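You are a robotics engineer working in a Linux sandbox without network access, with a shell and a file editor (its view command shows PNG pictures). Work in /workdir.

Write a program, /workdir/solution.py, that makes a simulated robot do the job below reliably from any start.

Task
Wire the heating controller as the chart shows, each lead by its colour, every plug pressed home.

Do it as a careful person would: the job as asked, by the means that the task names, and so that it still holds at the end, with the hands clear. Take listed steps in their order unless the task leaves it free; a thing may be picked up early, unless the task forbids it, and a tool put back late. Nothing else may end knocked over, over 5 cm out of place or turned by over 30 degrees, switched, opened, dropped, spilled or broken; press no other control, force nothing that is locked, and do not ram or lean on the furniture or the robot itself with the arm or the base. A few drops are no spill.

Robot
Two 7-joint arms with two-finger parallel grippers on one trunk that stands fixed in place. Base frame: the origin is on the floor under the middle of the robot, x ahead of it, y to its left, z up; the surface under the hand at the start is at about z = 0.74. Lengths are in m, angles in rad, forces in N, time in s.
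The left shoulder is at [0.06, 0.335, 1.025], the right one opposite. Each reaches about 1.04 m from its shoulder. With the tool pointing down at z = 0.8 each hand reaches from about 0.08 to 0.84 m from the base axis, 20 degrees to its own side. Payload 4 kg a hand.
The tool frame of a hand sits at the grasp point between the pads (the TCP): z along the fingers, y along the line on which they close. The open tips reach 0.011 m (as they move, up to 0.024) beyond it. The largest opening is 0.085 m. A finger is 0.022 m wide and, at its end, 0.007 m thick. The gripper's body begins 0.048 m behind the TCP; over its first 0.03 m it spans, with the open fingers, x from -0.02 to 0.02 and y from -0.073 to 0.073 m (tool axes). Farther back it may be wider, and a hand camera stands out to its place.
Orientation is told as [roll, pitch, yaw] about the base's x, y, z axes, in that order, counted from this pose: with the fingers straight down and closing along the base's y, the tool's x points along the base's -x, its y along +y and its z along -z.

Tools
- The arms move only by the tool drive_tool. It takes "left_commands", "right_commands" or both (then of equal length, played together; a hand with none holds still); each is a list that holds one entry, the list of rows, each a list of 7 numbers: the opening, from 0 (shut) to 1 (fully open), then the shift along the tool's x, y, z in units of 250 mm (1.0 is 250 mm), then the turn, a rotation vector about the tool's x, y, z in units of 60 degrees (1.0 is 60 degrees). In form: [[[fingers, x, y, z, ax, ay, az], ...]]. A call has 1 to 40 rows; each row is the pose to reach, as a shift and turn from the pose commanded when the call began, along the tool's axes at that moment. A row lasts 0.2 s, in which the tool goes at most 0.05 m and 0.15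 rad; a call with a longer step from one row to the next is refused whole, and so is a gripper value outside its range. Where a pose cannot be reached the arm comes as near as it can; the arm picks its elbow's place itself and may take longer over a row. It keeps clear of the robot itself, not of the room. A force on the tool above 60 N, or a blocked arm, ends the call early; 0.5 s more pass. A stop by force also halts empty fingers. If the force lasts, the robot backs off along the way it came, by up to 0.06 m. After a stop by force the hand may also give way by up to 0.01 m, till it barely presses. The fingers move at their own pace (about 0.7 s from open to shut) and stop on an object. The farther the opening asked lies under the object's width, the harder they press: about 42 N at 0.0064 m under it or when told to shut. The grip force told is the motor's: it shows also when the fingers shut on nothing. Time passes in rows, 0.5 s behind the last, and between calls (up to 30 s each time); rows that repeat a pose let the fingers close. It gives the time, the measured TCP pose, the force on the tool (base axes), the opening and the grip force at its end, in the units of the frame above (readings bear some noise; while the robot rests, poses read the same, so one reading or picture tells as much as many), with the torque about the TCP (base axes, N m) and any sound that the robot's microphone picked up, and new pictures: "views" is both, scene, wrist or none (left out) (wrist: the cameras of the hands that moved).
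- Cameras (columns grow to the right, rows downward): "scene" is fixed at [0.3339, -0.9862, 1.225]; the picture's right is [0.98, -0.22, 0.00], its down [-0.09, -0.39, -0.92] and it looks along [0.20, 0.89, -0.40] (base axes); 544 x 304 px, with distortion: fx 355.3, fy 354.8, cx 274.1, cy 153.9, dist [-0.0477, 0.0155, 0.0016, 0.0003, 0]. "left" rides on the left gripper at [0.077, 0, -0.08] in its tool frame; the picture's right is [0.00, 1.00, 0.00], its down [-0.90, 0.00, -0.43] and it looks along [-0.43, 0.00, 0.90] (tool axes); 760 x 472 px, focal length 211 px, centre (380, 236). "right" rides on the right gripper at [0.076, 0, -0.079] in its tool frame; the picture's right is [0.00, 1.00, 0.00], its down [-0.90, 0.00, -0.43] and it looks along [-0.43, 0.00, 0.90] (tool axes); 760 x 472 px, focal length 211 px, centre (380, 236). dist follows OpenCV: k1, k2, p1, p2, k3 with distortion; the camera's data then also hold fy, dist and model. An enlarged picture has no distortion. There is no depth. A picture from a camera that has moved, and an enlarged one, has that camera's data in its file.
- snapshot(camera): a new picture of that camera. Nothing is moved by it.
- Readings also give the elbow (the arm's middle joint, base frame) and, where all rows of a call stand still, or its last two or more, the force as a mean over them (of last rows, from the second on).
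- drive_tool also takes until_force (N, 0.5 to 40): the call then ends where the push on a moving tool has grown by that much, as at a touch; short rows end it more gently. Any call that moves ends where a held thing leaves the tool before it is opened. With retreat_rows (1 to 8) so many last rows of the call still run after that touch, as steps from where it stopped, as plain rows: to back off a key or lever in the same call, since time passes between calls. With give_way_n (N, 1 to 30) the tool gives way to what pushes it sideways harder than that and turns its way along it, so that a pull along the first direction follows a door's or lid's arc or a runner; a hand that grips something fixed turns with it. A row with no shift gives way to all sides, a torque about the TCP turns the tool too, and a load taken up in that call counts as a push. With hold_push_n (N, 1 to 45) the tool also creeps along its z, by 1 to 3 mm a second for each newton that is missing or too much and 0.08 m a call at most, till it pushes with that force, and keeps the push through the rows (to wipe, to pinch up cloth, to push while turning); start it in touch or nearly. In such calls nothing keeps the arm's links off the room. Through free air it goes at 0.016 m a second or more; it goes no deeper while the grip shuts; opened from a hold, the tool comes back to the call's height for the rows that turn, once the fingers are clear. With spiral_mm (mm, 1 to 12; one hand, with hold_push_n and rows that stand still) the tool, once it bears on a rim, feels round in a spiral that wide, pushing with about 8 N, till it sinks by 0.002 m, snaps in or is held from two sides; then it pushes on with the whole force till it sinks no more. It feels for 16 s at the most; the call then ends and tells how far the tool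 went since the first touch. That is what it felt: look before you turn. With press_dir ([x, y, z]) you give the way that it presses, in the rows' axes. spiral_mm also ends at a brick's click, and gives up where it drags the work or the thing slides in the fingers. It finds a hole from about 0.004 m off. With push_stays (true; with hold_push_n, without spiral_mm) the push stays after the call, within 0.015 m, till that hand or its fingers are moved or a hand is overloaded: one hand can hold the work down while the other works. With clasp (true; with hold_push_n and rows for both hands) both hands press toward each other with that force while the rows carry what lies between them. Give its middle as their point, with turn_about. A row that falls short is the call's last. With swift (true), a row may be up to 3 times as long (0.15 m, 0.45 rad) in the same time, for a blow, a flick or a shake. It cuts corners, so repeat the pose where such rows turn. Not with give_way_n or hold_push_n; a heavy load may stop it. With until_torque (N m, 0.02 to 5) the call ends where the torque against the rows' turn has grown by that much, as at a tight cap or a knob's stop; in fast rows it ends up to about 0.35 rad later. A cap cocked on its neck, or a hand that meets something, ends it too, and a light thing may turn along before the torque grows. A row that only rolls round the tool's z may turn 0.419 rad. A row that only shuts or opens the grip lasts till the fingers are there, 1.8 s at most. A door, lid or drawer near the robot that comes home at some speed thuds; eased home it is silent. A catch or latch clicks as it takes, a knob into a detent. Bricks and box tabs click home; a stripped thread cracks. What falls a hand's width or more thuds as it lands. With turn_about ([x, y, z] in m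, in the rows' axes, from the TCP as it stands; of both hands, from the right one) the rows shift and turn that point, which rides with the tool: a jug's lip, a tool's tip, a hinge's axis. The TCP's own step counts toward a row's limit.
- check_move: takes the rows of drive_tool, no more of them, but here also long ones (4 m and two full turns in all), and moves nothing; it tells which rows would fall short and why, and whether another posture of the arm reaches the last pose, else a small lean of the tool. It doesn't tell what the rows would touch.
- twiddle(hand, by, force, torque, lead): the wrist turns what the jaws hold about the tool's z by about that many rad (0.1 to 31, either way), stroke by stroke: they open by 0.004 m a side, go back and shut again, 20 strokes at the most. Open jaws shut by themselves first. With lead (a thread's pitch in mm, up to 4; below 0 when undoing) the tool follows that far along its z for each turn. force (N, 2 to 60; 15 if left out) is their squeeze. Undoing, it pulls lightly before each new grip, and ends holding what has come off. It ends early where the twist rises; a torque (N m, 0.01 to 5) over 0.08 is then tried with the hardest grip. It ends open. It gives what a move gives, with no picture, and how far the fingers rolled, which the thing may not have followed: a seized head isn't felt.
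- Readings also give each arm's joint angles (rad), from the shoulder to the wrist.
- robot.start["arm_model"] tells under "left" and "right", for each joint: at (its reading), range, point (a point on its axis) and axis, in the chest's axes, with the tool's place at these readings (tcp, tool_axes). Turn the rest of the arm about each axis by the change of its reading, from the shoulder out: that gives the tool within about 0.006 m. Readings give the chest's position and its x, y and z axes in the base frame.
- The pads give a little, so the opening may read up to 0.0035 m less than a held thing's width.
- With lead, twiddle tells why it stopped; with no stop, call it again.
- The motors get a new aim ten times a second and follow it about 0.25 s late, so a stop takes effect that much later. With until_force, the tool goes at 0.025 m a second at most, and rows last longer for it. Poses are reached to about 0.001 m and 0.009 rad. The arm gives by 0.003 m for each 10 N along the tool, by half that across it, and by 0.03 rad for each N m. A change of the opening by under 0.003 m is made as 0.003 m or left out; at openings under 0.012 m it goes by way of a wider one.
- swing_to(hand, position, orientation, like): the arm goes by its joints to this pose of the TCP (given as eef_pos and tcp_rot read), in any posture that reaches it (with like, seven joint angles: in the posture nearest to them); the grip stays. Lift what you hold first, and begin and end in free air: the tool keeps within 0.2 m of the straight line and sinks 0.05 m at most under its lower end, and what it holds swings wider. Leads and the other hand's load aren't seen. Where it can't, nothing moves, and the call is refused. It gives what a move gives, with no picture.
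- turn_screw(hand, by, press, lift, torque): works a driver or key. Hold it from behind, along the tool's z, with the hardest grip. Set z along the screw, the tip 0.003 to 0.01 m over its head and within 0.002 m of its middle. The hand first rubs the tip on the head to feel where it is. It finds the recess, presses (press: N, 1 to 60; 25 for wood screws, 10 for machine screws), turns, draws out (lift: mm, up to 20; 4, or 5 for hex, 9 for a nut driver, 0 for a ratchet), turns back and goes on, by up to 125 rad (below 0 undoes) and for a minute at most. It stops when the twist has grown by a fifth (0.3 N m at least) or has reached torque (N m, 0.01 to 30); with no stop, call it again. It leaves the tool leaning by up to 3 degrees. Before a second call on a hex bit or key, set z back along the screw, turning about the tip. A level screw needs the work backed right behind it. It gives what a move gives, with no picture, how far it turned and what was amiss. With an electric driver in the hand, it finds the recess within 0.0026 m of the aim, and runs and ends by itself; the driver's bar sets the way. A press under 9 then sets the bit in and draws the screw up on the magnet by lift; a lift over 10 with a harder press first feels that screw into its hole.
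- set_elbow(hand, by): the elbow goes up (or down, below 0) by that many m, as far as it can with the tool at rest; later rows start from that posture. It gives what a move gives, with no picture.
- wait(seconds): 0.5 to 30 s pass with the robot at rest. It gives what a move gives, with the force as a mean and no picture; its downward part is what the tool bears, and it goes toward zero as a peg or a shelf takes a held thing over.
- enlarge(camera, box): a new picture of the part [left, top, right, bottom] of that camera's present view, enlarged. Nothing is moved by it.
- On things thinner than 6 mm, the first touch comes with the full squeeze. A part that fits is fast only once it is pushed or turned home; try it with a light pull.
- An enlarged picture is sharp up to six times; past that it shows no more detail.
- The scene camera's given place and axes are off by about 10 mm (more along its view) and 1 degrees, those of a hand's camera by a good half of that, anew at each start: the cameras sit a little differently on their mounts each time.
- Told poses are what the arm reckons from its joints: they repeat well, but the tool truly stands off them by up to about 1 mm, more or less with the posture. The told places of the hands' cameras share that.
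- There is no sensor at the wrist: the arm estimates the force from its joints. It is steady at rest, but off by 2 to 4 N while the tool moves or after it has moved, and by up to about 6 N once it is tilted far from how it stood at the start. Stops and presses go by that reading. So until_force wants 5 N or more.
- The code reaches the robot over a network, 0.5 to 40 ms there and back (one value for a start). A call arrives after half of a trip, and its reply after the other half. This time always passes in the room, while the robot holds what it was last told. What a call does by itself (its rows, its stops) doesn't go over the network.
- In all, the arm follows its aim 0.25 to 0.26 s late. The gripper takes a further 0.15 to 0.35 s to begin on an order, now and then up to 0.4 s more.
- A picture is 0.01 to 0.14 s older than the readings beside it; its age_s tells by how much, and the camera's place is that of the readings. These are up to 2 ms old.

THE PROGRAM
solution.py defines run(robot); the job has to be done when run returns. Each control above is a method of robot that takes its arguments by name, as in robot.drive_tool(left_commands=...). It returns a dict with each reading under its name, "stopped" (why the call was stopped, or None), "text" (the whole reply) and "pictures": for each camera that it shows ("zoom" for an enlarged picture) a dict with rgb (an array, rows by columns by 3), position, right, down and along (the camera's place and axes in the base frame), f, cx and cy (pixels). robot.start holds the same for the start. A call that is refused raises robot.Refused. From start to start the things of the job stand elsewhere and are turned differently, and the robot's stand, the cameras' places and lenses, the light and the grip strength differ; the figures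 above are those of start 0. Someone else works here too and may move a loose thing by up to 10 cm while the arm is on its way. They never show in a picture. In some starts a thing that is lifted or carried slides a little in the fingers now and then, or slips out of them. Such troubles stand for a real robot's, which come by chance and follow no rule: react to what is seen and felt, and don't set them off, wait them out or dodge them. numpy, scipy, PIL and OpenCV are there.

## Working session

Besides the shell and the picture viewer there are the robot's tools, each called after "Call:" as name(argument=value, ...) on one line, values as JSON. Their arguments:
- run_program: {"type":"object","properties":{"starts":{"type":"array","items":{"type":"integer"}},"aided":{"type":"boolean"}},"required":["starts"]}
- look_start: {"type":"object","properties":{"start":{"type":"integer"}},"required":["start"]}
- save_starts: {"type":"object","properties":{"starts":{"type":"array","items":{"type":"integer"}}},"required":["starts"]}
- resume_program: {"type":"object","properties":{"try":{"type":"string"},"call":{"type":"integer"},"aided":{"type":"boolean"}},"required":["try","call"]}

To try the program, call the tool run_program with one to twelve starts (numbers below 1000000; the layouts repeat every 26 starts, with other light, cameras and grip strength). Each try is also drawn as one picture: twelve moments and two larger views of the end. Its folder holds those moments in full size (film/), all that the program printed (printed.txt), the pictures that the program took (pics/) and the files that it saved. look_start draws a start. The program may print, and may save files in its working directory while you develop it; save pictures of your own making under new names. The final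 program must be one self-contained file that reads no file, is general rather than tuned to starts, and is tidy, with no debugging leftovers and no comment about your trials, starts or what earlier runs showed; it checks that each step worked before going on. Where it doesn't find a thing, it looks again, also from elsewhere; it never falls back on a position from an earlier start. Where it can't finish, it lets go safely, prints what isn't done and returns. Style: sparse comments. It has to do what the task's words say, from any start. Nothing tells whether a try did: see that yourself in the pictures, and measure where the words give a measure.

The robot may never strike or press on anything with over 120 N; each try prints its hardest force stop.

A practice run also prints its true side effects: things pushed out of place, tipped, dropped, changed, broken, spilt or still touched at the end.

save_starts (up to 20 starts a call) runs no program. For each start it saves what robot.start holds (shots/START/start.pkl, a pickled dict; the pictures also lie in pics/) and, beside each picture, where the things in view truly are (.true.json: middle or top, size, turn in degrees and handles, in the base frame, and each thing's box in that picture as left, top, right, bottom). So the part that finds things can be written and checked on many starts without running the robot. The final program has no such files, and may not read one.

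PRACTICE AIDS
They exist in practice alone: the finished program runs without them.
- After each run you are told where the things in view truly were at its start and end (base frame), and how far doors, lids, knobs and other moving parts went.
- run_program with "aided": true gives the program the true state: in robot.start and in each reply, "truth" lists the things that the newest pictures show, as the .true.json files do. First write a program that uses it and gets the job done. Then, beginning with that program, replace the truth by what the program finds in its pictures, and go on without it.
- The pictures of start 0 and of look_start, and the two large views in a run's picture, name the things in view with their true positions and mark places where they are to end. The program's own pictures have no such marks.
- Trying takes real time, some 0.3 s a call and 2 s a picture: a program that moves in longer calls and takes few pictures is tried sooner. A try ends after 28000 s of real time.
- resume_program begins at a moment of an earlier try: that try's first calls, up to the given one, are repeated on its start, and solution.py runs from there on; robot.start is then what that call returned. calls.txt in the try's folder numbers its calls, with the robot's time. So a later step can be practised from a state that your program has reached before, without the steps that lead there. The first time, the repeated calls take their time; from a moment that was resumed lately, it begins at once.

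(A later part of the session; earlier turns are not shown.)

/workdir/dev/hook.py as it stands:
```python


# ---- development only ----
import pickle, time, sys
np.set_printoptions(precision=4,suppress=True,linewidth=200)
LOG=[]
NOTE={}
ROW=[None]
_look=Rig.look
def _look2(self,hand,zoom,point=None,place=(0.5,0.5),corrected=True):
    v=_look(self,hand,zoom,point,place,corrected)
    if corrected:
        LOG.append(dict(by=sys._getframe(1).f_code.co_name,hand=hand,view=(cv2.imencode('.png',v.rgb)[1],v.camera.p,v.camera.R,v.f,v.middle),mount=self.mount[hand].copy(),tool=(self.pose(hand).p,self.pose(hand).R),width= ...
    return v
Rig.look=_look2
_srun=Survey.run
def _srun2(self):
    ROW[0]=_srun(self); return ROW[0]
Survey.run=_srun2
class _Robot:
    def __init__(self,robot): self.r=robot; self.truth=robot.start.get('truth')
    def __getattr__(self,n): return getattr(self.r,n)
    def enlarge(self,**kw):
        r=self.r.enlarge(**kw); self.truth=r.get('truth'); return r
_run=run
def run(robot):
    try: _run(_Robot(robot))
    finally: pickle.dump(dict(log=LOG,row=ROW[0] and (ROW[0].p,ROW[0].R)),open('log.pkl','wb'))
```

```bash
cd /workdir && ls -la . src dev && cat dev/build.sh && cat src/10_head.py src/20_rig.py
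```

```text
.:
total 48
drwxr-xr-x  9 agent agent  4096 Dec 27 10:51 .
drwxr-xr-x 22 root  root   4096 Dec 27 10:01 ..
drwxr-xr-x  2 agent agent  4096 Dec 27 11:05 dev
drwxr-xr-x  2 agent agent  4096 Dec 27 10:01 pics
drwxr-xr-x 22 agent agent  4096 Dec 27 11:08 runs
drwxr-xr-x 28 agent agent  4096 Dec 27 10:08 shots
-rw-r--r--  1 agent agent 10556 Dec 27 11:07 solution.py
drwxr-xr-x  2 agent agent  4096 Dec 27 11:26 src
drwxr-xr-x  3 agent agent  4096 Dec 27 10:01 start0
drwxr-xr-x  2 agent agent  4096 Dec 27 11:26 tmp

dev:
total 44
drwxr-xr-x 2 agent agent 4096 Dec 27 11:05 .
drwxr-xr-x 9 agent agent 4096 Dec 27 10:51 ..
-rw-r--r-- 1 agent agent 1699 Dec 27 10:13 ba0.py
-rw-r--r-- 1 agent agent 2143 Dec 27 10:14 ba1.py
-rw-r--r-- 1 agent agent 2783 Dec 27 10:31 base0.py
-rwxr-xr-x 1 agent agent  155 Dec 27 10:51 build.sh
-rw-r--r-- 1 agent agent 1126 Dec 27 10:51 hook.py
-rw-r--r-- 1 agent agent  668 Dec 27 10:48 lib.py
-rw-r--r-- 1 agent agent 1096 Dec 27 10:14 meas.py
-rw-r--r-- 1 agent agent  520 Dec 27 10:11 mont.py
-rw-r--r-- 1 agent agent 1228 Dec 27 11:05 ov.py

src:
total 80
drwxr-xr-x 2 agent agent  4096 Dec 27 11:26 .
drwxr-xr-x 9 agent agent  4096 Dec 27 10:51 ..
-rw-r--r-- 1 agent agent  5020 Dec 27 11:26 10_head.py
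-rw-r--r-- 1 agent agent  5610 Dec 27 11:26 20_rig.py
-rw-r--r-- 1 agent agent  7740 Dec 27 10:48 30_sockets.py
-rw-r--r-- 1 agent agent 10187 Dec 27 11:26 40_plugs.py
-rw-r--r-- 1 agent agent  5327 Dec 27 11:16 45_edges.py
-rw-r--r-- 1 agent agent  3599 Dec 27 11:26 50_plan.py
-rw-r--r-- 1 agent agent 20843 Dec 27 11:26 60_job.py
#!/bin/sh
cd /workdir
cat src/*.py > solution.py
[ "$1" = final ] || cat dev/hook.py >> solution.py
python -m py_compile solution.py && rm -rf __pycache__
"""Wires the heating controller: finds the sockets and the plugs with the hand cameras and presses each plug home."""
import collections
import functools
import itertools
from dataclasses import dataclass, replace

import cv2
import numpy as np
from scipy.optimize import least_squares, minimize
from scipy.spatial import cKDTree
from scipy.spatial.transform import Rotation

# The row from the robot's left to its right: each socket's distance from the controller's middle.
SOCKETS = {
    "heating pump": 0.395, "hall valve": 0.290, "tank sensor": 0.185,
    "port 1": 0.085, "port 2": 0.051, "port 3": 0.017, "port 4": -0.017, "port 5": -0.051, "port 6": -0.085,
    "study valve": -0.185, "room thermostat": -0.290, "outdoor sensor": -0.395,
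}
CHART = {
    "red": ("port 1", "heating pump"),
    "green": ("port 2", "study valve"),
    "blue": ("port 3", "hall valve"),
    "white": ("port 4", "room thermostat"),
    "yellow": ("port 5", "tank sensor"),
    "black": ("port 6", "outdoor sensor"),
}
SIDES = np.array(list(SOCKETS.values()))
COLOUR_AT = {socket: colour for colour, ends in CHART.items() for socket in ends}
# Hue in degrees and strength of each coloured lead against the grey table.
HUES = {"red": (27, 0.8), "yellow": (82, 0.9), "green": (165, 0.42), "blue": (244, 0.63)}

TABLE_Z = 0.74
SOCKET_HEIGHT = 0.034
HOLE_RADIUS = 0.003

# A plug in its own frame: origin in the middle of the body, x toward the pin.
HALF_WIDTH = 0.0075
HALF_LENGTH = 0.014
EDGE_RADIUS = 0.0025
PIN_TIP = 0.023
BOOT_END = -0.026
BOOT_RADII = (0.004, 0.003)
CORD_RADIUS = 0.002
CORD_LENGTH = 0.435
LYING_Z = TABLE_Z + HALF_WIDTH
RAISED_REACH = 0.11  # So far from a plug in its socket the cord hangs above the table.

FULL_OPENING = 0.085
FINGER_REACH = 0.0245
FINGER_HALF = 0.011
HANDS = {"left": 1, "right": -1}
UP = np.array([0.0, 0.0, 1.0])
TOOL_DOWN = np.diag([-1.0, 1.0, -1.0])
rad = np.radians


class Trouble(Exception):
    """A step did not work; the text tells which."""


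class Blocked(Trouble):
    """A plug cannot be taken where it lies."""


def turn(vector):
    return Rotation.from_rotvec(vector).as_matrix()


def turn_of(axes):
    return Rotation.from_matrix(axes).as_rotvec()


def facing(yaw, pitch=0.0):
    """Axes whose x points along yaw, raised by pitch."""
    cy, sy, cp, sp = np.cos(yaw), np.sin(yaw), np.cos(pitch), np.sin(pitch)
    return np.array([[cy * cp, -sy, -cy * sp], [sy * cp, cy, -sy * sp], [sp, 0.0, cp]])


def wrap(angle):
    return (angle + np.pi) % (2 * np.pi) - np.pi


@dataclass
class Pose:
    p: np.ndarray
    R: np.ndarray

    def __matmul__(self, other):
        return Pose(self.p + self.R @ other.p, self.R @ other.R)

    def inverse(self):
        return Pose(-self.R.T @ self.p, self.R.T)

    def point(self, local):
        return self.p + np.asarray(local) @ self.R.T

    def local(self, points):
        return (np.asarray(points) - self.p) @ self.R

    def shifted(self, by):
        return Pose(self.p + by, self.R)

    @property
    def yaw(self):
        return np.arctan2(self.R[1, 0], self.R[0, 0])


def tool_at(position, yaw=0.0, tilt=0.0):
    """A hand pointing down, leaning back by tilt, its camera behind it as seen along yaw."""
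    return Pose(np.array(position, float), facing(yaw, tilt) @ TOOL_DOWN)


@dataclass
class View:
    rgb: np.ndarray
    camera: Pose
    f: float
    middle: np.ndarray

    @classmethod
    def of(cls, picture, mount=np.zeros(6)):
        """A camera's picture, its pose corrected by the error of the mount."""
        axes = np.column_stack([picture["right"], picture["down"], picture["along"]])
        camera = Pose(np.array(picture["position"], float), axes)
        return cls(picture["rgb"], camera, picture["f"], np.array([picture["cx"], picture["cy"]]) - 0.5).mounted(mount)

    def mounted(self, mount):
        return replace(self, camera=self.camera @ Pose(mount[:3], turn(mount[3:])))

    def depth(self, points):
        return self.camera.local(points)[..., 2]

    def project(self, points):
        local = self.camera.local(points)
        return self.middle + self.f * local[..., :2] / np.maximum(local[..., 2:], 1e-3)

    def cast(self, pixels, z):
        flat = (np.asarray(pixels, float) - self.middle) / self.f
        rays = np.concatenate([flat, np.ones_like(flat[..., :1])], -1) @ self.camera.R.T
        return self.camera.p + rays * (z - self.camera.p[2]) / np.minimum(rays[..., 2:], -1e-3)

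    def shows(self, points, margin=0):
        pixels = self.project(points)
        size = np.array(self.rgb.shape[1::-1])
        return ((pixels >= margin) & (pixels <= size - 1 - margin)).all(-1) & (self.depth(points) > 0.02)


def sample(image, pixels):
    flat = np.asarray(pixels, np.float32).reshape(-1, 2)
    grid = np.resize(flat, (-(-len(flat) // 256), 256, 2))
    values = cv2.remap(image, grid, None, cv2.INTER_LINEAR, borderMode=cv2.BORDER_REPLICATE)
    return values.reshape((-1,) + image.shape[2:])[:len(flat)].reshape(np.shape(pixels)[:-1] + image.shape[2:])


class Rig:
    """The robot's two arms and hand cameras."""

    def __init__(self, robot):
        self.robot = robot
        self.reading = dict(robot.start)
        self.aim = {hand: self.pose(hand) for hand in HANDS}
        self.opening = {hand: self.width(hand) for hand in HANDS}
        self.mount = {hand: np.zeros(6) for hand in HANDS}
        self.lens = {}
        for hand in HANDS:
            view = View.of(robot.start["pictures"][hand])
            self.lens[hand] = replace(view, camera=self.pose(hand).inverse() @ view.camera)
        self.sounds = ""

    def pose(self, hand):
        axes = Rotation.from_euler("xyz", self.reading[hand + "_tcp_rot"]).as_matrix() @ TOOL_DOWN
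        return Pose(np.array(self.reading[hand + "_eef_pos"], float), axes)

    def width(self, hand):
        return self.reading[hand + "_width"]

    def force(self, hand):
        return np.array(self.reading[hand + "_wrist_force"], float)

    @staticmethod
    def pose_row(pose, opening):
        return np.r_[np.clip(opening / FULL_OPENING, 0, 1), pose.p / 0.25, turn_of(pose.R) / rad(60)].tolist()

    @staticmethod
    def steps(start, path, step):
        poses = []
        for goal in path:
            twist = turn_of(start.R.T @ goal.R)
            count = np.linalg.norm(goal.p - start.p) / step, np.linalg.norm(twist) / min(0.13, 5 * step)
            count = int(max(1, *np.ceil(count)))
            parts = np.arange(1, count + 1) / count
            poses += [Pose(start.p + part * (goal.p - start.p), start.R @ turn(part * twist)) for part in parts]
            start = goal
        return poses

    def drive(self, paths, step=0.045, dwell=0, touching=False, **options):
        """Moves the hands through their poses. Returns why that was stopped, or None.

        In touch the arm lags behind its aim, so the aim is carried on; in free air it is taken from the readings.
        """
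        left = {hand: self.steps(self.aim[hand], path, step) for hand, path in paths.items()}
        total = max(map(len, left.values())) + dwell
        left = {hand: poses + poses[-1:] * (total - len(poses)) for hand, poses in left.items()}
        while total:
            rows = {hand: [self.pose_row(self.aim[hand].inverse() @ pose, self.opening[hand]) for pose in poses[:40]]
                    for hand, poses in left.items()}
            turned = np.max([np.linalg.norm(np.array(own)[:, 4:], axis=1) for own in rows.values()], 0)
            count = max(1, int(np.cumprod(turned < 2.5).sum()))
            reply = self.robot.drive_tool(**{hand + "_commands": [own[:count]] for hand, own in rows.items()}, **options)
            self.reading.update(reply)
            self.sounds += " " + str(reply.get("heard") or "")
            total -= count
            for hand, poses in left.items():
                carried = not reply["stopped"] and (touching or total)
                self.aim[hand] = poses[count - 1] if carried else self.pose(hand)
                del poses[:count]
            if reply["stopped"]:
                return reply["stopped"]
        return None

    def move(self, hand, *path, **options):
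        return self.drive({hand: path}, **options)

    def reaches(self, paths):
        """Whether the hands can go through these poses; nothing moves."""
        count = max(map(len, paths.values()))
        arguments = {}
        for hand, path in paths.items():
            poses = [self.aim[hand].inverse() @ pose for pose in [*path, *path[-1:] * (count - len(path))]]
            arguments[hand + "_commands"] = [[self.pose_row(pose, self.opening[hand]) for pose in poses]]
        try:
            return "every row is in reach" in self.robot.check_move(**arguments)
        except self.robot.Refused:
            return False

    def flip_wrist(self, hand):
        """Takes the wrist's other posture, in which the last joint has room to turn either way."""
        angles = np.array(self.reading[hand + "_joint angles"], float)
        if abs(angles[6]) < np.pi / 2:
            return
        angles[4:] = wrap(angles[4] + np.pi), -angles[5], wrap(angles[6] + np.pi)
        try:
            self.reading.update(self.robot.swing_to(hand=hand, position=self.reading[hand + "_eef_pos"],
                                                    orientation=self.reading[hand + "_tcp_rot"], like=angles.tolist()))
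        except self.robot.Refused:
            return
        self.aim[hand] = self.pose(hand)

    def relax(self, hand):
        """Takes the push off a hand that is in touch."""
        self.move(hand, self.pose(hand), step=0.004, touching=True)

    def grip(self, hand, opening):
        self.opening[hand] = opening
        return self.move(hand, self.aim[hand], touching=True, dwell=1)

    def view_from(self, hand, tool):
        """What the hand's camera would take in from that pose."""
        return replace(self.lens[hand], camera=tool @ self.lens[hand].camera).mounted(self.mount[hand])

    def look(self, hand, zoom, point=None, place=(0.5, 0.5), corrected=True):
        """An enlarged picture round a point, or else round a place given as parts of the whole picture."""
        whole = self.view_from(hand, self.pose(hand))
        size = np.array(whole.rgb.shape[1::-1])
        middle = size * place if point is None else whole.project(point)
        extent = np.round(size / zoom)
        corner = np.clip(np.round(middle - extent / 2), 0, size - extent)
        reply = self.robot.enlarge(camera=hand, box=[int(v) for v in (*corner, *(corner + extent))])
        return View.of(reply["pictures"]["zoom"], self.mount[hand] * corrected)
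```

```bash
cd /workdir && cat src/30_sockets.py src/40_plugs.py
```

```text
def dark_spots(view, distance):
    """Column, row and strength of the spots of about a hole's size that are brighter all round."""
    grey = view.rgb.astype(np.float32).mean(2)
    level = np.log(grey + 8)
    smooth = cv2.GaussianBlur(level, (0, 0), 0.7)
    radii = HOLE_RADIUS * view.f / distance * np.array([0.5, 0.7, 1.0, 1.4])
    reaches = np.round(1.9 * radii + 1.5).astype(int)
    scores = []
    for radius, reach in zip(radii, reaches):
        ring = cv2.circle(np.zeros((2 * reach + 1,) * 2, np.uint8), (reach, reach), reach, 1)
        scores.append(cv2.erode(smooth, ring) - cv2.GaussianBlur(level, (0, 0), 0.55 * radius))
    score, scale = np.max(scores, 0), np.argmax(scores, 0)
    peaks = (score == cv2.dilate(score, np.ones((2 * reaches[1] + 1,) * 2))) & (score > 0.25)
    spots = []
    for v, u in zip(*np.nonzero(peaks)):
        reach = reaches[scale[v, u]]
        patch = grey[max(v - reach, 0):v + reach + 1, max(u - reach, 0):u + reach + 1]
        if patch.shape != (2 * reach + 1,) * 2:
            continue
        dv, du = np.mgrid[-reach:reach + 1, -reach:reach + 1]
        away = np.hypot(du, dv)
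        round_it = np.median(patch[np.abs(away - reach + 0.75) < 0.75])
        weight = np.clip(0.7 * round_it + 0.3 * patch.min() - patch, 0, None) * (away <= reach)
        if weight.sum() > 0:
            spots.append([u + np.average(du, weights=weight), v + np.average(dv, weights=weight), score[v, u]])
    return np.array(spots).reshape(-1, 3)


def match_row(places, strengths):
    """Picks the row of sockets out of spots cast onto its level: {socket's index: spot's index}."""
    best, best_score = {}, 0.0
    ports = np.abs(SIDES) < 0.1
    span = np.ptp(SIDES[ports])
    for first, last in itertools.permutations(range(len(places)), 2):
        across = (places[first] - places[last]) / span
        if not (0.82 < np.linalg.norm(across) < 1.2 and across[1] > 0.8 * np.linalg.norm(across)):
            continue
        expected = (places[first] + places[last]) / 2 + SIDES[:, None] * across
        misses = np.linalg.norm(expected[:, None] - places, axis=2)
        near = misses.min(1) < np.where(ports, 0.003, 0.003 + 0.03 * np.abs(SIDES))
        score = strengths[misses.argmin(1)[near]].sum()
        if near[ports].all() and near[~ports].any() and score > best_score:
            best, best_score = {k: misses[k].argmin() for k in np.flatnonzero(near)}, score
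    return best


def match_holes(view, spots, holes):
    """Pairs the spots with holes whose places are known but for a small common shift."""
    shown = np.flatnonzero(view.shows(holes))
    if not len(spots) or not len(shown):
        return {}
    misses = (spots[:, :2] - view.project(holes[shown])[:, None]) * (view.depth(holes[shown]) / view.f)[:, None, None]
    best, best_score = {}, 0.0
    for shift in misses[np.linalg.norm(misses, axis=2) < 0.016]:
        left = np.linalg.norm(misses - shift, axis=2)
        near = left.min(1) < 0.004
        score = (spots[left.argmin(1)[near], 2] ** 2).sum() * (1 - 20 * np.linalg.norm(shift))
        if near.sum() > 1 and score > best_score:
            best, best_score = {shown[k]: left[k].argmin() for k in np.flatnonzero(near)}, score
    return best


class Survey:
    """Finds the row of sockets, and from several views of it how the hand cameras sit on their mounts."""

    def __init__(self, rig):
        self.rig = rig
        self.sightings = []
        self.row = None

    @staticmethod
    def holes(row):
        return row.point(np.outer(SIDES, [0, 1, 0]))

    def note(self, hand, view, pairs):
        if pairs:
            self.sightings.append((hand, view, np.array(list(pairs)), np.array(list(pairs.values()))))

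    def adjust(self):
        """Fits the row and both mounts to all sightings. Returns each hand's typical miss in m."""
        def misses(values):
            holes = self.holes(Pose(values[:3], facing(values[3])))
            mounts = dict(zip(HANDS, values[4:].reshape(2, 6)))
            for hand, view, which, pixels in self.sightings:
                view = view.mounted(mounts[hand])
                yield hand, (view.project(holes[which]) - pixels) * view.depth(holes[which])[:, None] / view.f

        def residuals(values):
            priors = np.r_[(values[2] - TABLE_Z - SOCKET_HEIGHT) / 0.003, values[4:] / np.tile([0.008] * 3 + [0.012] * 3, 2)]
            return np.concatenate([miss.ravel() / 0.0003 for _, miss in misses(values)] + [priors])

        guess = np.r_[self.row.p, self.row.yaw, self.rig.mount["left"], self.rig.mount["right"]]
        values = least_squares(residuals, guess, loss="soft_l1", x_scale=0.01).x
        self.row = Pose(values[:3], facing(values[3]))
        self.rig.mount = dict(zip(HANDS, values[4:].reshape(2, 6)))
        found = list(misses(values))
        return {hand: np.median([np.abs(miss).mean() for own, miss in found if own == hand] or [1.0]) for hand in HANDS}

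    def search(self, hand):
        views = [self.rig.look(hand, 2, place=(across, 0.42), corrected=False) for across in (0.3, 0.7)]
        level = TABLE_Z + SOCKET_HEIGHT
        spots = []
        for view in views:
            for u, v, strength in dark_spots(view, 0.3):
                place = view.cast([u, v], level)
                if 0.45 < place[0] < 0.95 and abs(place[1]) < 0.8:
                    spots.append((view, (u, v), place, strength))
        spots = sorted(spots, key=lambda spot: -spot[3])[:90]
        places = np.array([spot[2] for spot in spots]).reshape(-1, 3)
        pairs = match_row(places, np.array([spot[3] for spot in spots]))
        if not pairs:
            return False
        for view in views:
            self.note(hand, view, {k: spots[i][1] for k, i in pairs.items() if spots[i][0] is view})
        across, middle = np.polyfit(SIDES[list(pairs)], places[list(pairs.values())], 1)
        self.row = self.row or Pose(middle, facing(np.arctan2(-across[0], across[1])))
        return True

    def sight(self, hand, side):
        target = self.row.point([0, side, 0])
        view = self.rig.look(hand, 1.8, target, corrected=False)
        spots = dark_spots(view, view.depth(target))
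        pairs = match_holes(view.mounted(self.rig.mount[hand]), spots, self.holes(self.row))
        self.note(hand, view, {k: spots[i, :2] for k, i in pairs.items()})
        return len(pairs) > 1

    def run(self):
        rig = self.rig
        rig.opening = dict.fromkeys(HANDS, FULL_OPENING)
        for x, y, z in ((0.5, 0, 0.95), (0.55, 0.13, 0.93), (0.55, -0.13, 0.93), (0.45, 0, 0.9), (0.58, 0, 0.97)):
            rig.drive({hand: [tool_at([x, y + 0.15 * sign, z], 0, rad(35))] for hand, sign in HANDS.items()}, dwell=1)
            if any([self.search(hand) for hand in HANDS]):
                break
        else:
            raise Trouble("the row of sockets was not found")
        self.adjust()
        stations = [(0.17, 0.10, 0, 35, 0.17), (0.15, 0.09, 35, 25, 0.21), (0.22, 0.09, -22, 25, 0.18),
                    (0.16, 0.08, 0, 8, 0.16), (0.14, 0.13, 0, 25, 0.14), (0.13, 0.10, 25, 15, 0.18),
                    (0.25, 0.10, -15, 30, 0.2), (0.24, 0.09, 0, 20, 0.24)]
        good = dict.fromkeys(HANDS, 0)
        for side, height, yaw, tilt, target in stations:
            rig.drive({hand: [self.row @ tool_at([-0.09, side * sign, height], rad(yaw) * sign, rad(tilt))]
                       for hand, sign in HANDS.items()}, dwell=2)
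            for hand, sign in HANDS.items():
                good[hand] += self.sight(hand, target * sign)
            miss = self.adjust()
            if min(good.values()) >= 4 and max(miss.values()) < 0.0005:
                return self.row
        raise Trouble("the views of the sockets do not agree")


def ring(x, radius):
    return np.array([[x, radius * np.cos(a), radius * np.sin(a)] for a in np.arange(16) * np.pi / 8])


def rounded_body():
    ways = np.array([way for way in itertools.product((0, 1), repeat=3) if any(way)], float)
    ways /= np.linalg.norm(ways, axis=1)[:, None]
    corner = [HALF_LENGTH, 0.96 * HALF_WIDTH, HALF_WIDTH] + EDGE_RADIUS * (ways - 1)
    return np.vstack([corner * signs for signs in itertools.product((-1, 1), repeat=3)])


# The convex parts of a plug that have the lead's colour.
BODY = rounded_body()
BOOT = np.vstack([ring(-HALF_LENGTH, BOOT_RADII[0]), ring(BOOT_END, BOOT_RADII[1])])
STUB = np.vstack([ring(BOOT_END, CORD_RADIUS), ring(BOOT_END - 0.008, CORD_RADIUS)])


@dataclass(eq=False)
class Plug:
    colour: str
    pose: Pose
    quality: float = 1.0


def distinct(plugs):
    kept = []
    for plug in sorted(plugs, key=lambda plug: -plug.quality):
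        if all(np.linalg.norm(plug.pose.p - other.pose.p) > 0.0135 for other in kept):
            kept.append(plug)
    return kept


def colour_shares(rgb, backdrop):
    """For each lead's colour, how far each pixel has it, from 0 to 1; "dark" is black that is too deep for a shadow."""
    ratio = np.log(rgb.astype(np.float32) + 10) - np.log(np.asarray(backdrop, np.float32) + 10)
    red, green, blue = np.moveaxis(ratio, -1, 0)
    tint = (red - green) / 2 ** 0.5 + 1j * (red + green - 2 * blue) / 6 ** 0.5
    shares = {}
    for colour, (hue, strength) in HUES.items():
        own = tint * np.exp(-1j * rad(hue))
        shares[colour] = (own.real - np.clip(2 * np.abs(own.imag) - 0.4 * own.real, 0, None)) / strength
    light = ratio.mean(-1)
    plain = np.clip(2 - np.abs(tint) / 0.11, 0, 1)
    headroom = np.clip(np.log(260 / (np.mean(backdrop, -1) + 10)), 0.1, 0.3)
    shares["white"] = np.minimum(light / headroom, 1) * plain
    shares["black"] = np.minimum((-light - 0.4) / 0.3, 1) * plain
    shares["dark"] = np.minimum((-light - 0.6) / 0.2, 1) * plain
    return {colour: np.clip(share, 0, 1).astype(np.float32) for colour, share in shares.items()}


class TableMap:
    """A picture of the table before the row, redrawn as from straight above and split by colour."""

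    def __init__(self, view, row, scale):
        self.row, self.scale = row, scale
        height, width = view.rgb.shape[:2]
        corners = row.local(view.cast([[0, 0], [width, 0], [0, height], [width, height]], LYING_Z))[:, :2]
        low = np.maximum(corners.min(0), [-0.42, -0.65])
        high = np.maximum(np.minimum(corners.max(0), [0.0, 0.65]), low + 0.02)
        camera = Pose(view.camera.p, row.R @ [[0, -1, 0], [-1, 0, 0], [0, 0, -1]])
        self.view = View(None, camera, (view.camera.p[2] - LYING_Z) / scale, np.zeros(2))
        self.view.middle = -self.view.project(row.point([*high, LYING_Z - row.p[2]]))
        rows, columns = ((high - low) / scale).astype(int)
        self.places = self.view.cast(np.dstack(np.meshgrid(np.arange(columns), np.arange(rows))), LYING_Z)
        self.view.rgb = sample(view.rgb, view.project(self.places))
        self.valid = view.shows(self.places) & (row.local(self.places)[..., 0] < -0.008)
        shares = colour_shares(cv2.GaussianBlur(self.view.rgb, (0, 0), 0.7), self.backdrop())
        self.valid &= ~self.beyond_table(shares["black"])
        self.shares = {colour: shares[colour] * self.valid for colour in CHART}
        self.masks = {colour: self.long_parts((shares["dark" if colour == "black" else colour] > 0.6) & self.valid)
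                      for colour in CHART}

    def disc(self, radius):
        return cv2.getStructuringElement(cv2.MORPH_ELLIPSE, (2 * round(radius / self.scale) + 1,) * 2)

    def backdrop(self):
        """The bare table's colour at each pixel."""
        rgb = self.view.rgb.astype(np.float32)
        step = max(1, round(0.003 / self.scale))
        small, valid = rgb[::step, ::step], self.valid[::step, ::step]
        table = np.broadcast_to(np.median(small[valid], 0) if valid.any() else 128.0, small.shape)
        for limit in (0.35, 0.2, 0.12):
            ratio = np.log((small + 10) / (table + 10))
            bare = (valid & (np.abs(ratio).max(2) < limit) & (np.ptp(ratio, axis=2) < 0.15)).astype(np.float32)
            spread = 0.03 / (step * self.scale)
            total, weight = (cv2.GaussianBlur(part, (0, 0), spread) for part in (small * bare[..., None], bare))
            table = (total + 1e-3 * table) / (weight[..., None] + 1e-3)
        return cv2.resize(table.astype(np.float32), rgb.shape[1::-1])

    def beyond_table(self, black):
        """Dark parts at the picture's rim that are too wide for a plug."""
        local = self.row.local(self.places)
        rim = (local[..., 0] < -0.3) | (np.abs(local[..., 1]) > 0.55)
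        if not rim.any():
            return rim
        dark = (((black > 0.3) | ~self.valid) & rim).astype(np.uint8)
        wide = cv2.erode(dark, self.disc(0.016), borderValue=1)
        return cv2.dilate(wide, self.disc(0.019)) > 0

    def long_parts(self, mask):
        _, labels, stats, _ = cv2.connectedComponentsWithStats(mask.astype(np.uint8))
        return mask & (np.hypot(stats[:, 2], stats[:, 3]) * self.scale > 0.02)[labels]

    def outline(self, pose, corner, shape):
        mask = np.zeros(shape, np.uint8)
        for points in (BODY, BOOT, STUB):
            pixels = (self.view.project(pose.point(points)) - corner - 0.25) * 16
            cv2.fillConvexPoly(mask, cv2.convexHull(pixels.astype(np.int32)), 255, cv2.LINE_8, 4)
        return mask

    def covered_by(self, pose, margin):
        return cv2.dilate(self.outline(pose, 0, self.valid.shape), self.disc(margin)) > 0

    def leave_out(self, plug):
        self.shares[plug.colour][self.covered_by(plug.pose, 0.004)] = 0

    def fit(self, colour, pixel):
        """The lying plug that best fills the colour round a pixel."""
        reach = int(0.05 / self.scale)
        corner = np.maximum(np.asarray(pixel) - reach, 0)
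        window = np.s_[corner[1]:pixel[1] + reach, corner[0]:pixel[0] + reach]
        own = self.shares[colour][window]
        others = np.any([mask[window] for name, mask in self.masks.items() if name != colour], 0)
        gain = ((2 * own - 1) * (self.valid[window] & ~others)).astype(np.float32)
        start = self.places[pixel[1], pixel[0]]

        def pose(values):
            return Pose(start + [values[0] * 0.001, values[1] * 0.001, 0], facing(values[2] / 20))

        def loss(values):
            return -cv2.sumElems(cv2.copyTo(gain, self.outline(pose(values), corner, gain.shape)))[0]

        def refine(guess):
            return minimize(loss, guess, method="Nelder-Mead", options={
                "initial_simplex": guess + np.vstack([np.zeros(3), 2 * np.eye(3)]), "xatol": 0.1, "fatol": np.inf})

        guesses = sorted((np.array([ahead * np.cos(yaw), ahead * np.sin(yaw), 20 * yaw])
                          for yaw in np.arange(24) * np.pi / 12 for ahead in (-3, 2, 7)), key=loss)
        first = refine(guesses[0])
        second = refine(next(guess for guess in guesses if np.cos((guess[2] - first.x[2]) / 20) < 0.5))
        best = min(first, second, key=lambda result: result.fun)
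        area = np.count_nonzero(self.outline(pose(best.x), corner, gain.shape))
        return Plug(colour, pose(best.x), -best.fun / max(area, 1))

    def plugs(self, colour):
        """Whatever may be a loose plug of that colour, the best first."""
        disc = self.disc(0.007).astype(np.float32)
        filled = cv2.filter2D(self.shares[colour], -1, disc / disc.sum(), borderType=cv2.BORDER_CONSTANT)
        filled = cv2.GaussianBlur(filled, (0, 0), 0.002 / self.scale)
        found = []
        for _ in range(6):
            _, peak, _, pixel = cv2.minMaxLoc(filled)
            if peak < 0.45:
                break
            plug = self.fit(colour, pixel)
            for middle in (pixel, self.view.project(plug.pose.p)):
                cv2.circle(filled, tuple(map(int, middle)), int(0.014 / self.scale), 0, -1)
            if plug.quality > 0.2:
                found.append(plug)
        return distinct(found)

    def strangers(self, plug):
        """Points of cords and other plugs, in this plug's frame."""
        mask = np.any([mask for name, mask in self.masks.items() if name != plug.colour], 0)
        mask |= self.masks[plug.colour] & ~self.covered_by(plug.pose, 0.004)
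        return plug.pose.local(self.places[mask])[:, :2]

    def crossings(self):
        """The pairs of colours of which the first lies over the second, as it breaks that one's line."""
        pairs = set()
        reach = int(0.011 / self.scale)
        for lower, mask in self.masks.items():
            bridged = np.zeros(mask.shape, bool)
            for angle in np.arange(12) * np.pi / 12:
                end = np.round(reach * np.array([np.cos(angle), np.sin(angle)])).astype(int)
                line = cv2.line(np.zeros((2 * reach + 1,) * 2, np.uint8), reach - end, reach + end, 1)
                bridged |= cv2.morphologyEx(mask.astype(np.uint8), cv2.MORPH_CLOSE, line | line[::-1, ::-1]) > 0
            pairs |= {(upper, lower) for upper, other in self.masks.items()
                      if upper != lower and (bridged & other & ~mask).sum() * self.scale ** 2 > 6e-6}
        return pairs

    def cord_from(self, plug):
        """Follows the cord back from a plug; the points are 5 mm apart."""
        points, heading = [plug.pose.point([BOOT_END, 0, 0])], plug.pose.yaw + np.pi
        own = cv2.GaussianBlur(self.masks[plug.colour].astype(np.float32), (0, 0), 0.0012 / self.scale)
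        bends = rad(np.arange(-30, 31, 3))
        while len(points) < 30:
            ways = np.column_stack([np.cos(heading + bends), np.sin(heading + bends), 0 * bends])
            ahead = points[-1] + ways[:, None] * np.linspace(0.004, 0.016, 5)[:, None]
            support = (sample(own, self.view.project(ahead)) * self.view.shows(ahead)).mean(1)
            if support.max() < 0.12:
                break
            best = np.argmax(support - 0.3 * bends ** 2)
            heading += bends[best]
            points.append(points[-1] + 0.005 * ways[best])
        return np.array(points)
```

```bash
cd /workdir && cat src/45_edges.py src/50_plan.py
```

```text
def plug_edges(view, pose):
    """Points on the edges that a plug shows from behind, with their outward normals, both in the plug's frame."""
    eye = pose.local(view.camera.p)
    points, normals, nearer = [], [], []
    for part in (STUB, BOOT, BODY):
        flat = view.project(pose.point(part)).astype(np.float32)
        loop = cv2.convexHull(flat, returnPoints=False).ravel()
        loop = np.r_[loop, loop[0]]
        along = np.r_[0, np.cumsum(np.linalg.norm(np.diff(flat[loop], axis=0), axis=1))]
        marks = np.arange(0, along[-1], 0.0006 * view.f / view.depth(pose.p))
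        line = np.column_stack([np.interp(marks, along, values) for values in part[loop].T])
        outward = np.cross(np.gradient(line, axis=0), line - eye)
        outward *= np.sign(np.sum(outward * (line - part.mean(0)), 1))[:, None] / np.linalg.norm(outward, axis=1)[:, None]
        shown = np.array([all(cv2.pointPolygonTest(hull, pixel, False) < 0 for hull in nearer)
                          for pixel in view.project(pose.point(line)).tolist()])
        shown &= line[:, 0] > BOOT_END - 0.003
        points.append(line[shown])
        normals.append(outward[shown])
        nearer.append(flat[loop])
    return np.vstack(points), np.vstack(normals)


class EdgeFit:
    """Fits a plug's pose to the edges in a close picture.

    Offsets from the expected pose are rows of x, y, z in mm and yaw, pitch in degrees, about a pivot on its axis.
    """

    def __init__(self, view, colour, expected, pivot=0.0):
        self.view, self.colour, self.expected = view, colour, expected
        self.pivot = np.array([pivot, 0.0, 0.0])
        self.pixel = view.depth(expected.p) / view.f
        rgb = cv2.GaussianBlur(view.rgb.astype(np.float32), (0, 0), 1.0)
        light = np.log(rgb.mean(2) + 10)
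        tints = rgb.reshape(-1, 3)[::7] + 10
        tints = tints / tints.mean(1, keepdims=True)
        neutral = 128 * np.median(tints[np.ptp(tints, axis=1) <= np.percentile(np.ptp(tints, axis=1), 60)], 0)
        self.layers = np.dstack([light, colour_shares(rgb, neutral)[colour]]).astype(np.float32)

    def placed(self, offsets):
        axes = Rotation.from_euler("yz", offsets[..., [4, 3]] * [-1, 1], degrees=True).as_matrix()
        origin = offsets[..., :3] * 0.001 + self.pivot - axes @ self.pivot
        return self.expected.point(origin), self.expected.R @ axes

    def scores(self, offsets, edges, layers, reach):
        origins, axes = self.placed(offsets)
        sides = np.vstack([edges[0] - reach * edges[1], edges[0] + reach * edges[1]])
        values = sample(layers, self.view.project(origins[:, None] + sides @ axes.transpose(0, 2, 1)))
        light, share = np.moveaxis(np.subtract(*np.split(values, 2, axis=1)), 2, 0)
        if self.colour in HUES:
            evidence = 0.7 * np.tanh(share / 0.5) + 0.3 * np.tanh(np.abs(light) / 0.25)
        else:
            light = light if self.colour == "white" else -light
            evidence = np.tanh(np.maximum(light, -0.4 * light) / 0.25)
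        weights = 0.4 + np.abs(edges[1][:, [0, 2]]).max(1)
        return evidence @ weights / weights.sum()

    def best(self, guesses, spread):
        """The best pose near any of the guesses, with its offsets and its score; spread is the offsets' usual size."""
        def penalty(offsets):
            return 0.012 * np.log1p((offsets / spread) ** 2).sum(-1)

        coarse = cv2.GaussianBlur(self.layers, (0, 0), 0.0003 / self.pixel)
        fine = cv2.GaussianBlur(self.layers, (0, 0), 0.00012 / self.pixel)
        ranked = []
        for pitch in np.unique(guesses[:, 4]):
            group = guesses[guesses[:, 4] == pitch]
            edges = plug_edges(self.view, Pose(*self.placed(group.mean(0))))
            scores = self.scores(group, edges, coarse, 0.0005) - penalty(group)
            ranked += [(scores[k], group[k]) for k in np.argsort(-scores)[:1]]
        results = []
        for _, offsets in sorted(ranked, key=lambda entry: -entry[0])[:4]:
            for layers, reach, size in ((coarse, 0.0005, 1.0), (fine, 0.00025, 0.5)):
                edges = plug_edges(self.view, Pose(*self.placed(offsets)))
                result = minimize(lambda v: penalty(v) - self.scores(v[None], edges, layers, reach)[0], offsets,
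                                  method="Nelder-Mead", options={
                                      "initial_simplex": offsets + np.vstack([np.zeros(5), np.diag([1, 0.5, 1, 1, 2]) * size]),
                                      "xatol": 0.05, "fatol": 1e-3})
                offsets = result.x
            results.append((-result.fun, offsets))
        score, offsets = max(results, key=lambda result: result[0])
        return Pose(*self.placed(offsets)), offsets, score + penalty(offsets)


def held_plug(view, colour, expected):
    """Where the plug is between the fingers: it may have slid and turned in their plane."""
    sight = expected.local(view.camera.p) * [1, 0, 1]
    sight /= np.linalg.norm(sight)
    across = np.cross(sight, [0, 1, 0])
    guesses = np.array([[*(a * across + d * sight + [0, y, 0]), 0, pitch] for pitch in range(-24, 25, 3)
                        for a in np.arange(-8, 8.1, 0.5) for d in range(-8, 9, 2) for y in (-0.6, 0, 0.6)])
    return EdgeFit(view, colour, expected).best(guesses, np.array([1.0, 0.5, 0.7, 0.5, 1.5]))


@dataclass
class Scene:
    """What lies on the table: the loose plug meant for each socket, the points of each lead, and which lead is on top."""
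    maps: list
    plugs: dict
    points: dict
    crossings: set


def gaps(points, others):
    """Each point's level distance to the nearest of the others."""
    if not len(others):
        return np.ones(len(points))
    return cKDTree(np.asarray(others)[:, :2]).query(np.asarray(points)[:, :2])[0]


def cord_line(left, right):
    """About how a cord lies between a lead's left and right plug."""
    ends = [plug.point([[BOOT_END, 0, 0], [BOOT_END - 0.05, 0, 0]])[:, :2] for plug in (left, right)]
    chord = ends[1][0] - ends[0][0]
    aside = np.array([chord[1], -chord[0]]) / (np.linalg.norm(chord) + 1e-9)
    t = np.linspace(0, 1, 60)[:, None]
    blend = np.array([1, 4, 6, 4, 1]) * t ** np.arange(5) * (1 - t) ** np.arange(5)[::-1]
    for bulge in np.arange(0, 0.6, 0.01):
        line = blend @ np.vstack([ends[0], ends[0][0] + chord / 2 + bulge * aside, ends[1][::-1]])
        if np.linalg.norm(np.diff(line, axis=0), axis=1).sum() > CORD_LENGTH:
            break
    return line


class Planner:
    """Orders the loose plugs so that as few as possible are under or beside a cord when their turn comes."""

    def __init__(self, scene, homes, failures):
        self.scene, self.homes, self.failures = scene, homes, failures
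        self.cover = functools.cache(self.cover)
        self.rest = functools.cache(self.rest)

    def place(self, socket, loose):
        return self.scene.plugs[socket].pose if socket in loose else self.homes[socket]

    def cover(self, socket, colour, loose):
        """The trouble that a lead, with these of its plugs still loose, gives in picking the plug for a socket."""
        body = self.scene.plugs[socket].pose.point(np.outer([-0.016, -0.005, 0.005, 0.016], [1, 0, 0]))
        ends = sorted(CHART[colour], key=SOCKETS.get, reverse=True)
        line = cord_line(*(self.place(end, loose) for end in ends))
        raised = line[gaps(line, [self.homes[end].p for end in ends if end not in loose]) < RAISED_REACH]
        cost = 2 / (1 + (gaps(body, raised).min() / 0.027) ** 6)
        for end in loose - {socket}:
            cost += 0.7 / (1 + (gaps(body, [self.scene.plugs[end].pose.p]).min() / 0.024) ** 6)
        if colour == COLOUR_AT[socket]:
            return cost
        if loose != set(ends) & set(self.scene.plugs):
            return cost + 1 / (1 + (gaps(body, line).min() / 0.022) ** 3)
        near = gaps(body, self.scene.points[colour]).min()
        if (colour, COLOUR_AT[socket]) in self.scene.crossings:
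            return cost + 0.12 * len(loose) + 1 / (1 + (near / 0.012) ** 4)
        return cost + 0.4 / (1 + (near / 0.011) ** 4)

    def cost(self, socket, loose):
        cost = sum(self.cover(socket, colour, loose & frozenset(ends)) for colour, ends in CHART.items())
        for partner in loose & set(CHART[COLOUR_AT[socket]]) - {socket}:
            cost += 0.8 * np.linalg.norm(self.homes[socket].p - self.scene.plugs[socket].pose.p)
            cost += 6 * max(0, np.linalg.norm(self.homes[socket].p - self.scene.plugs[partner].pose.p) - 0.3)
        return cost

    def rest(self, loose):
        return min((self.cost(socket, loose) + 1.01 * self.rest(loose - {socket}) for socket in loose), default=0.0)

    def next_socket(self):
        loose = frozenset(self.scene.plugs)
        return min(sorted(loose), key=lambda socket: self.cost(socket, loose) + 1.01 * self.rest(loose - {socket})
                   + 0.3 * self.failures[socket] ** 2)
```

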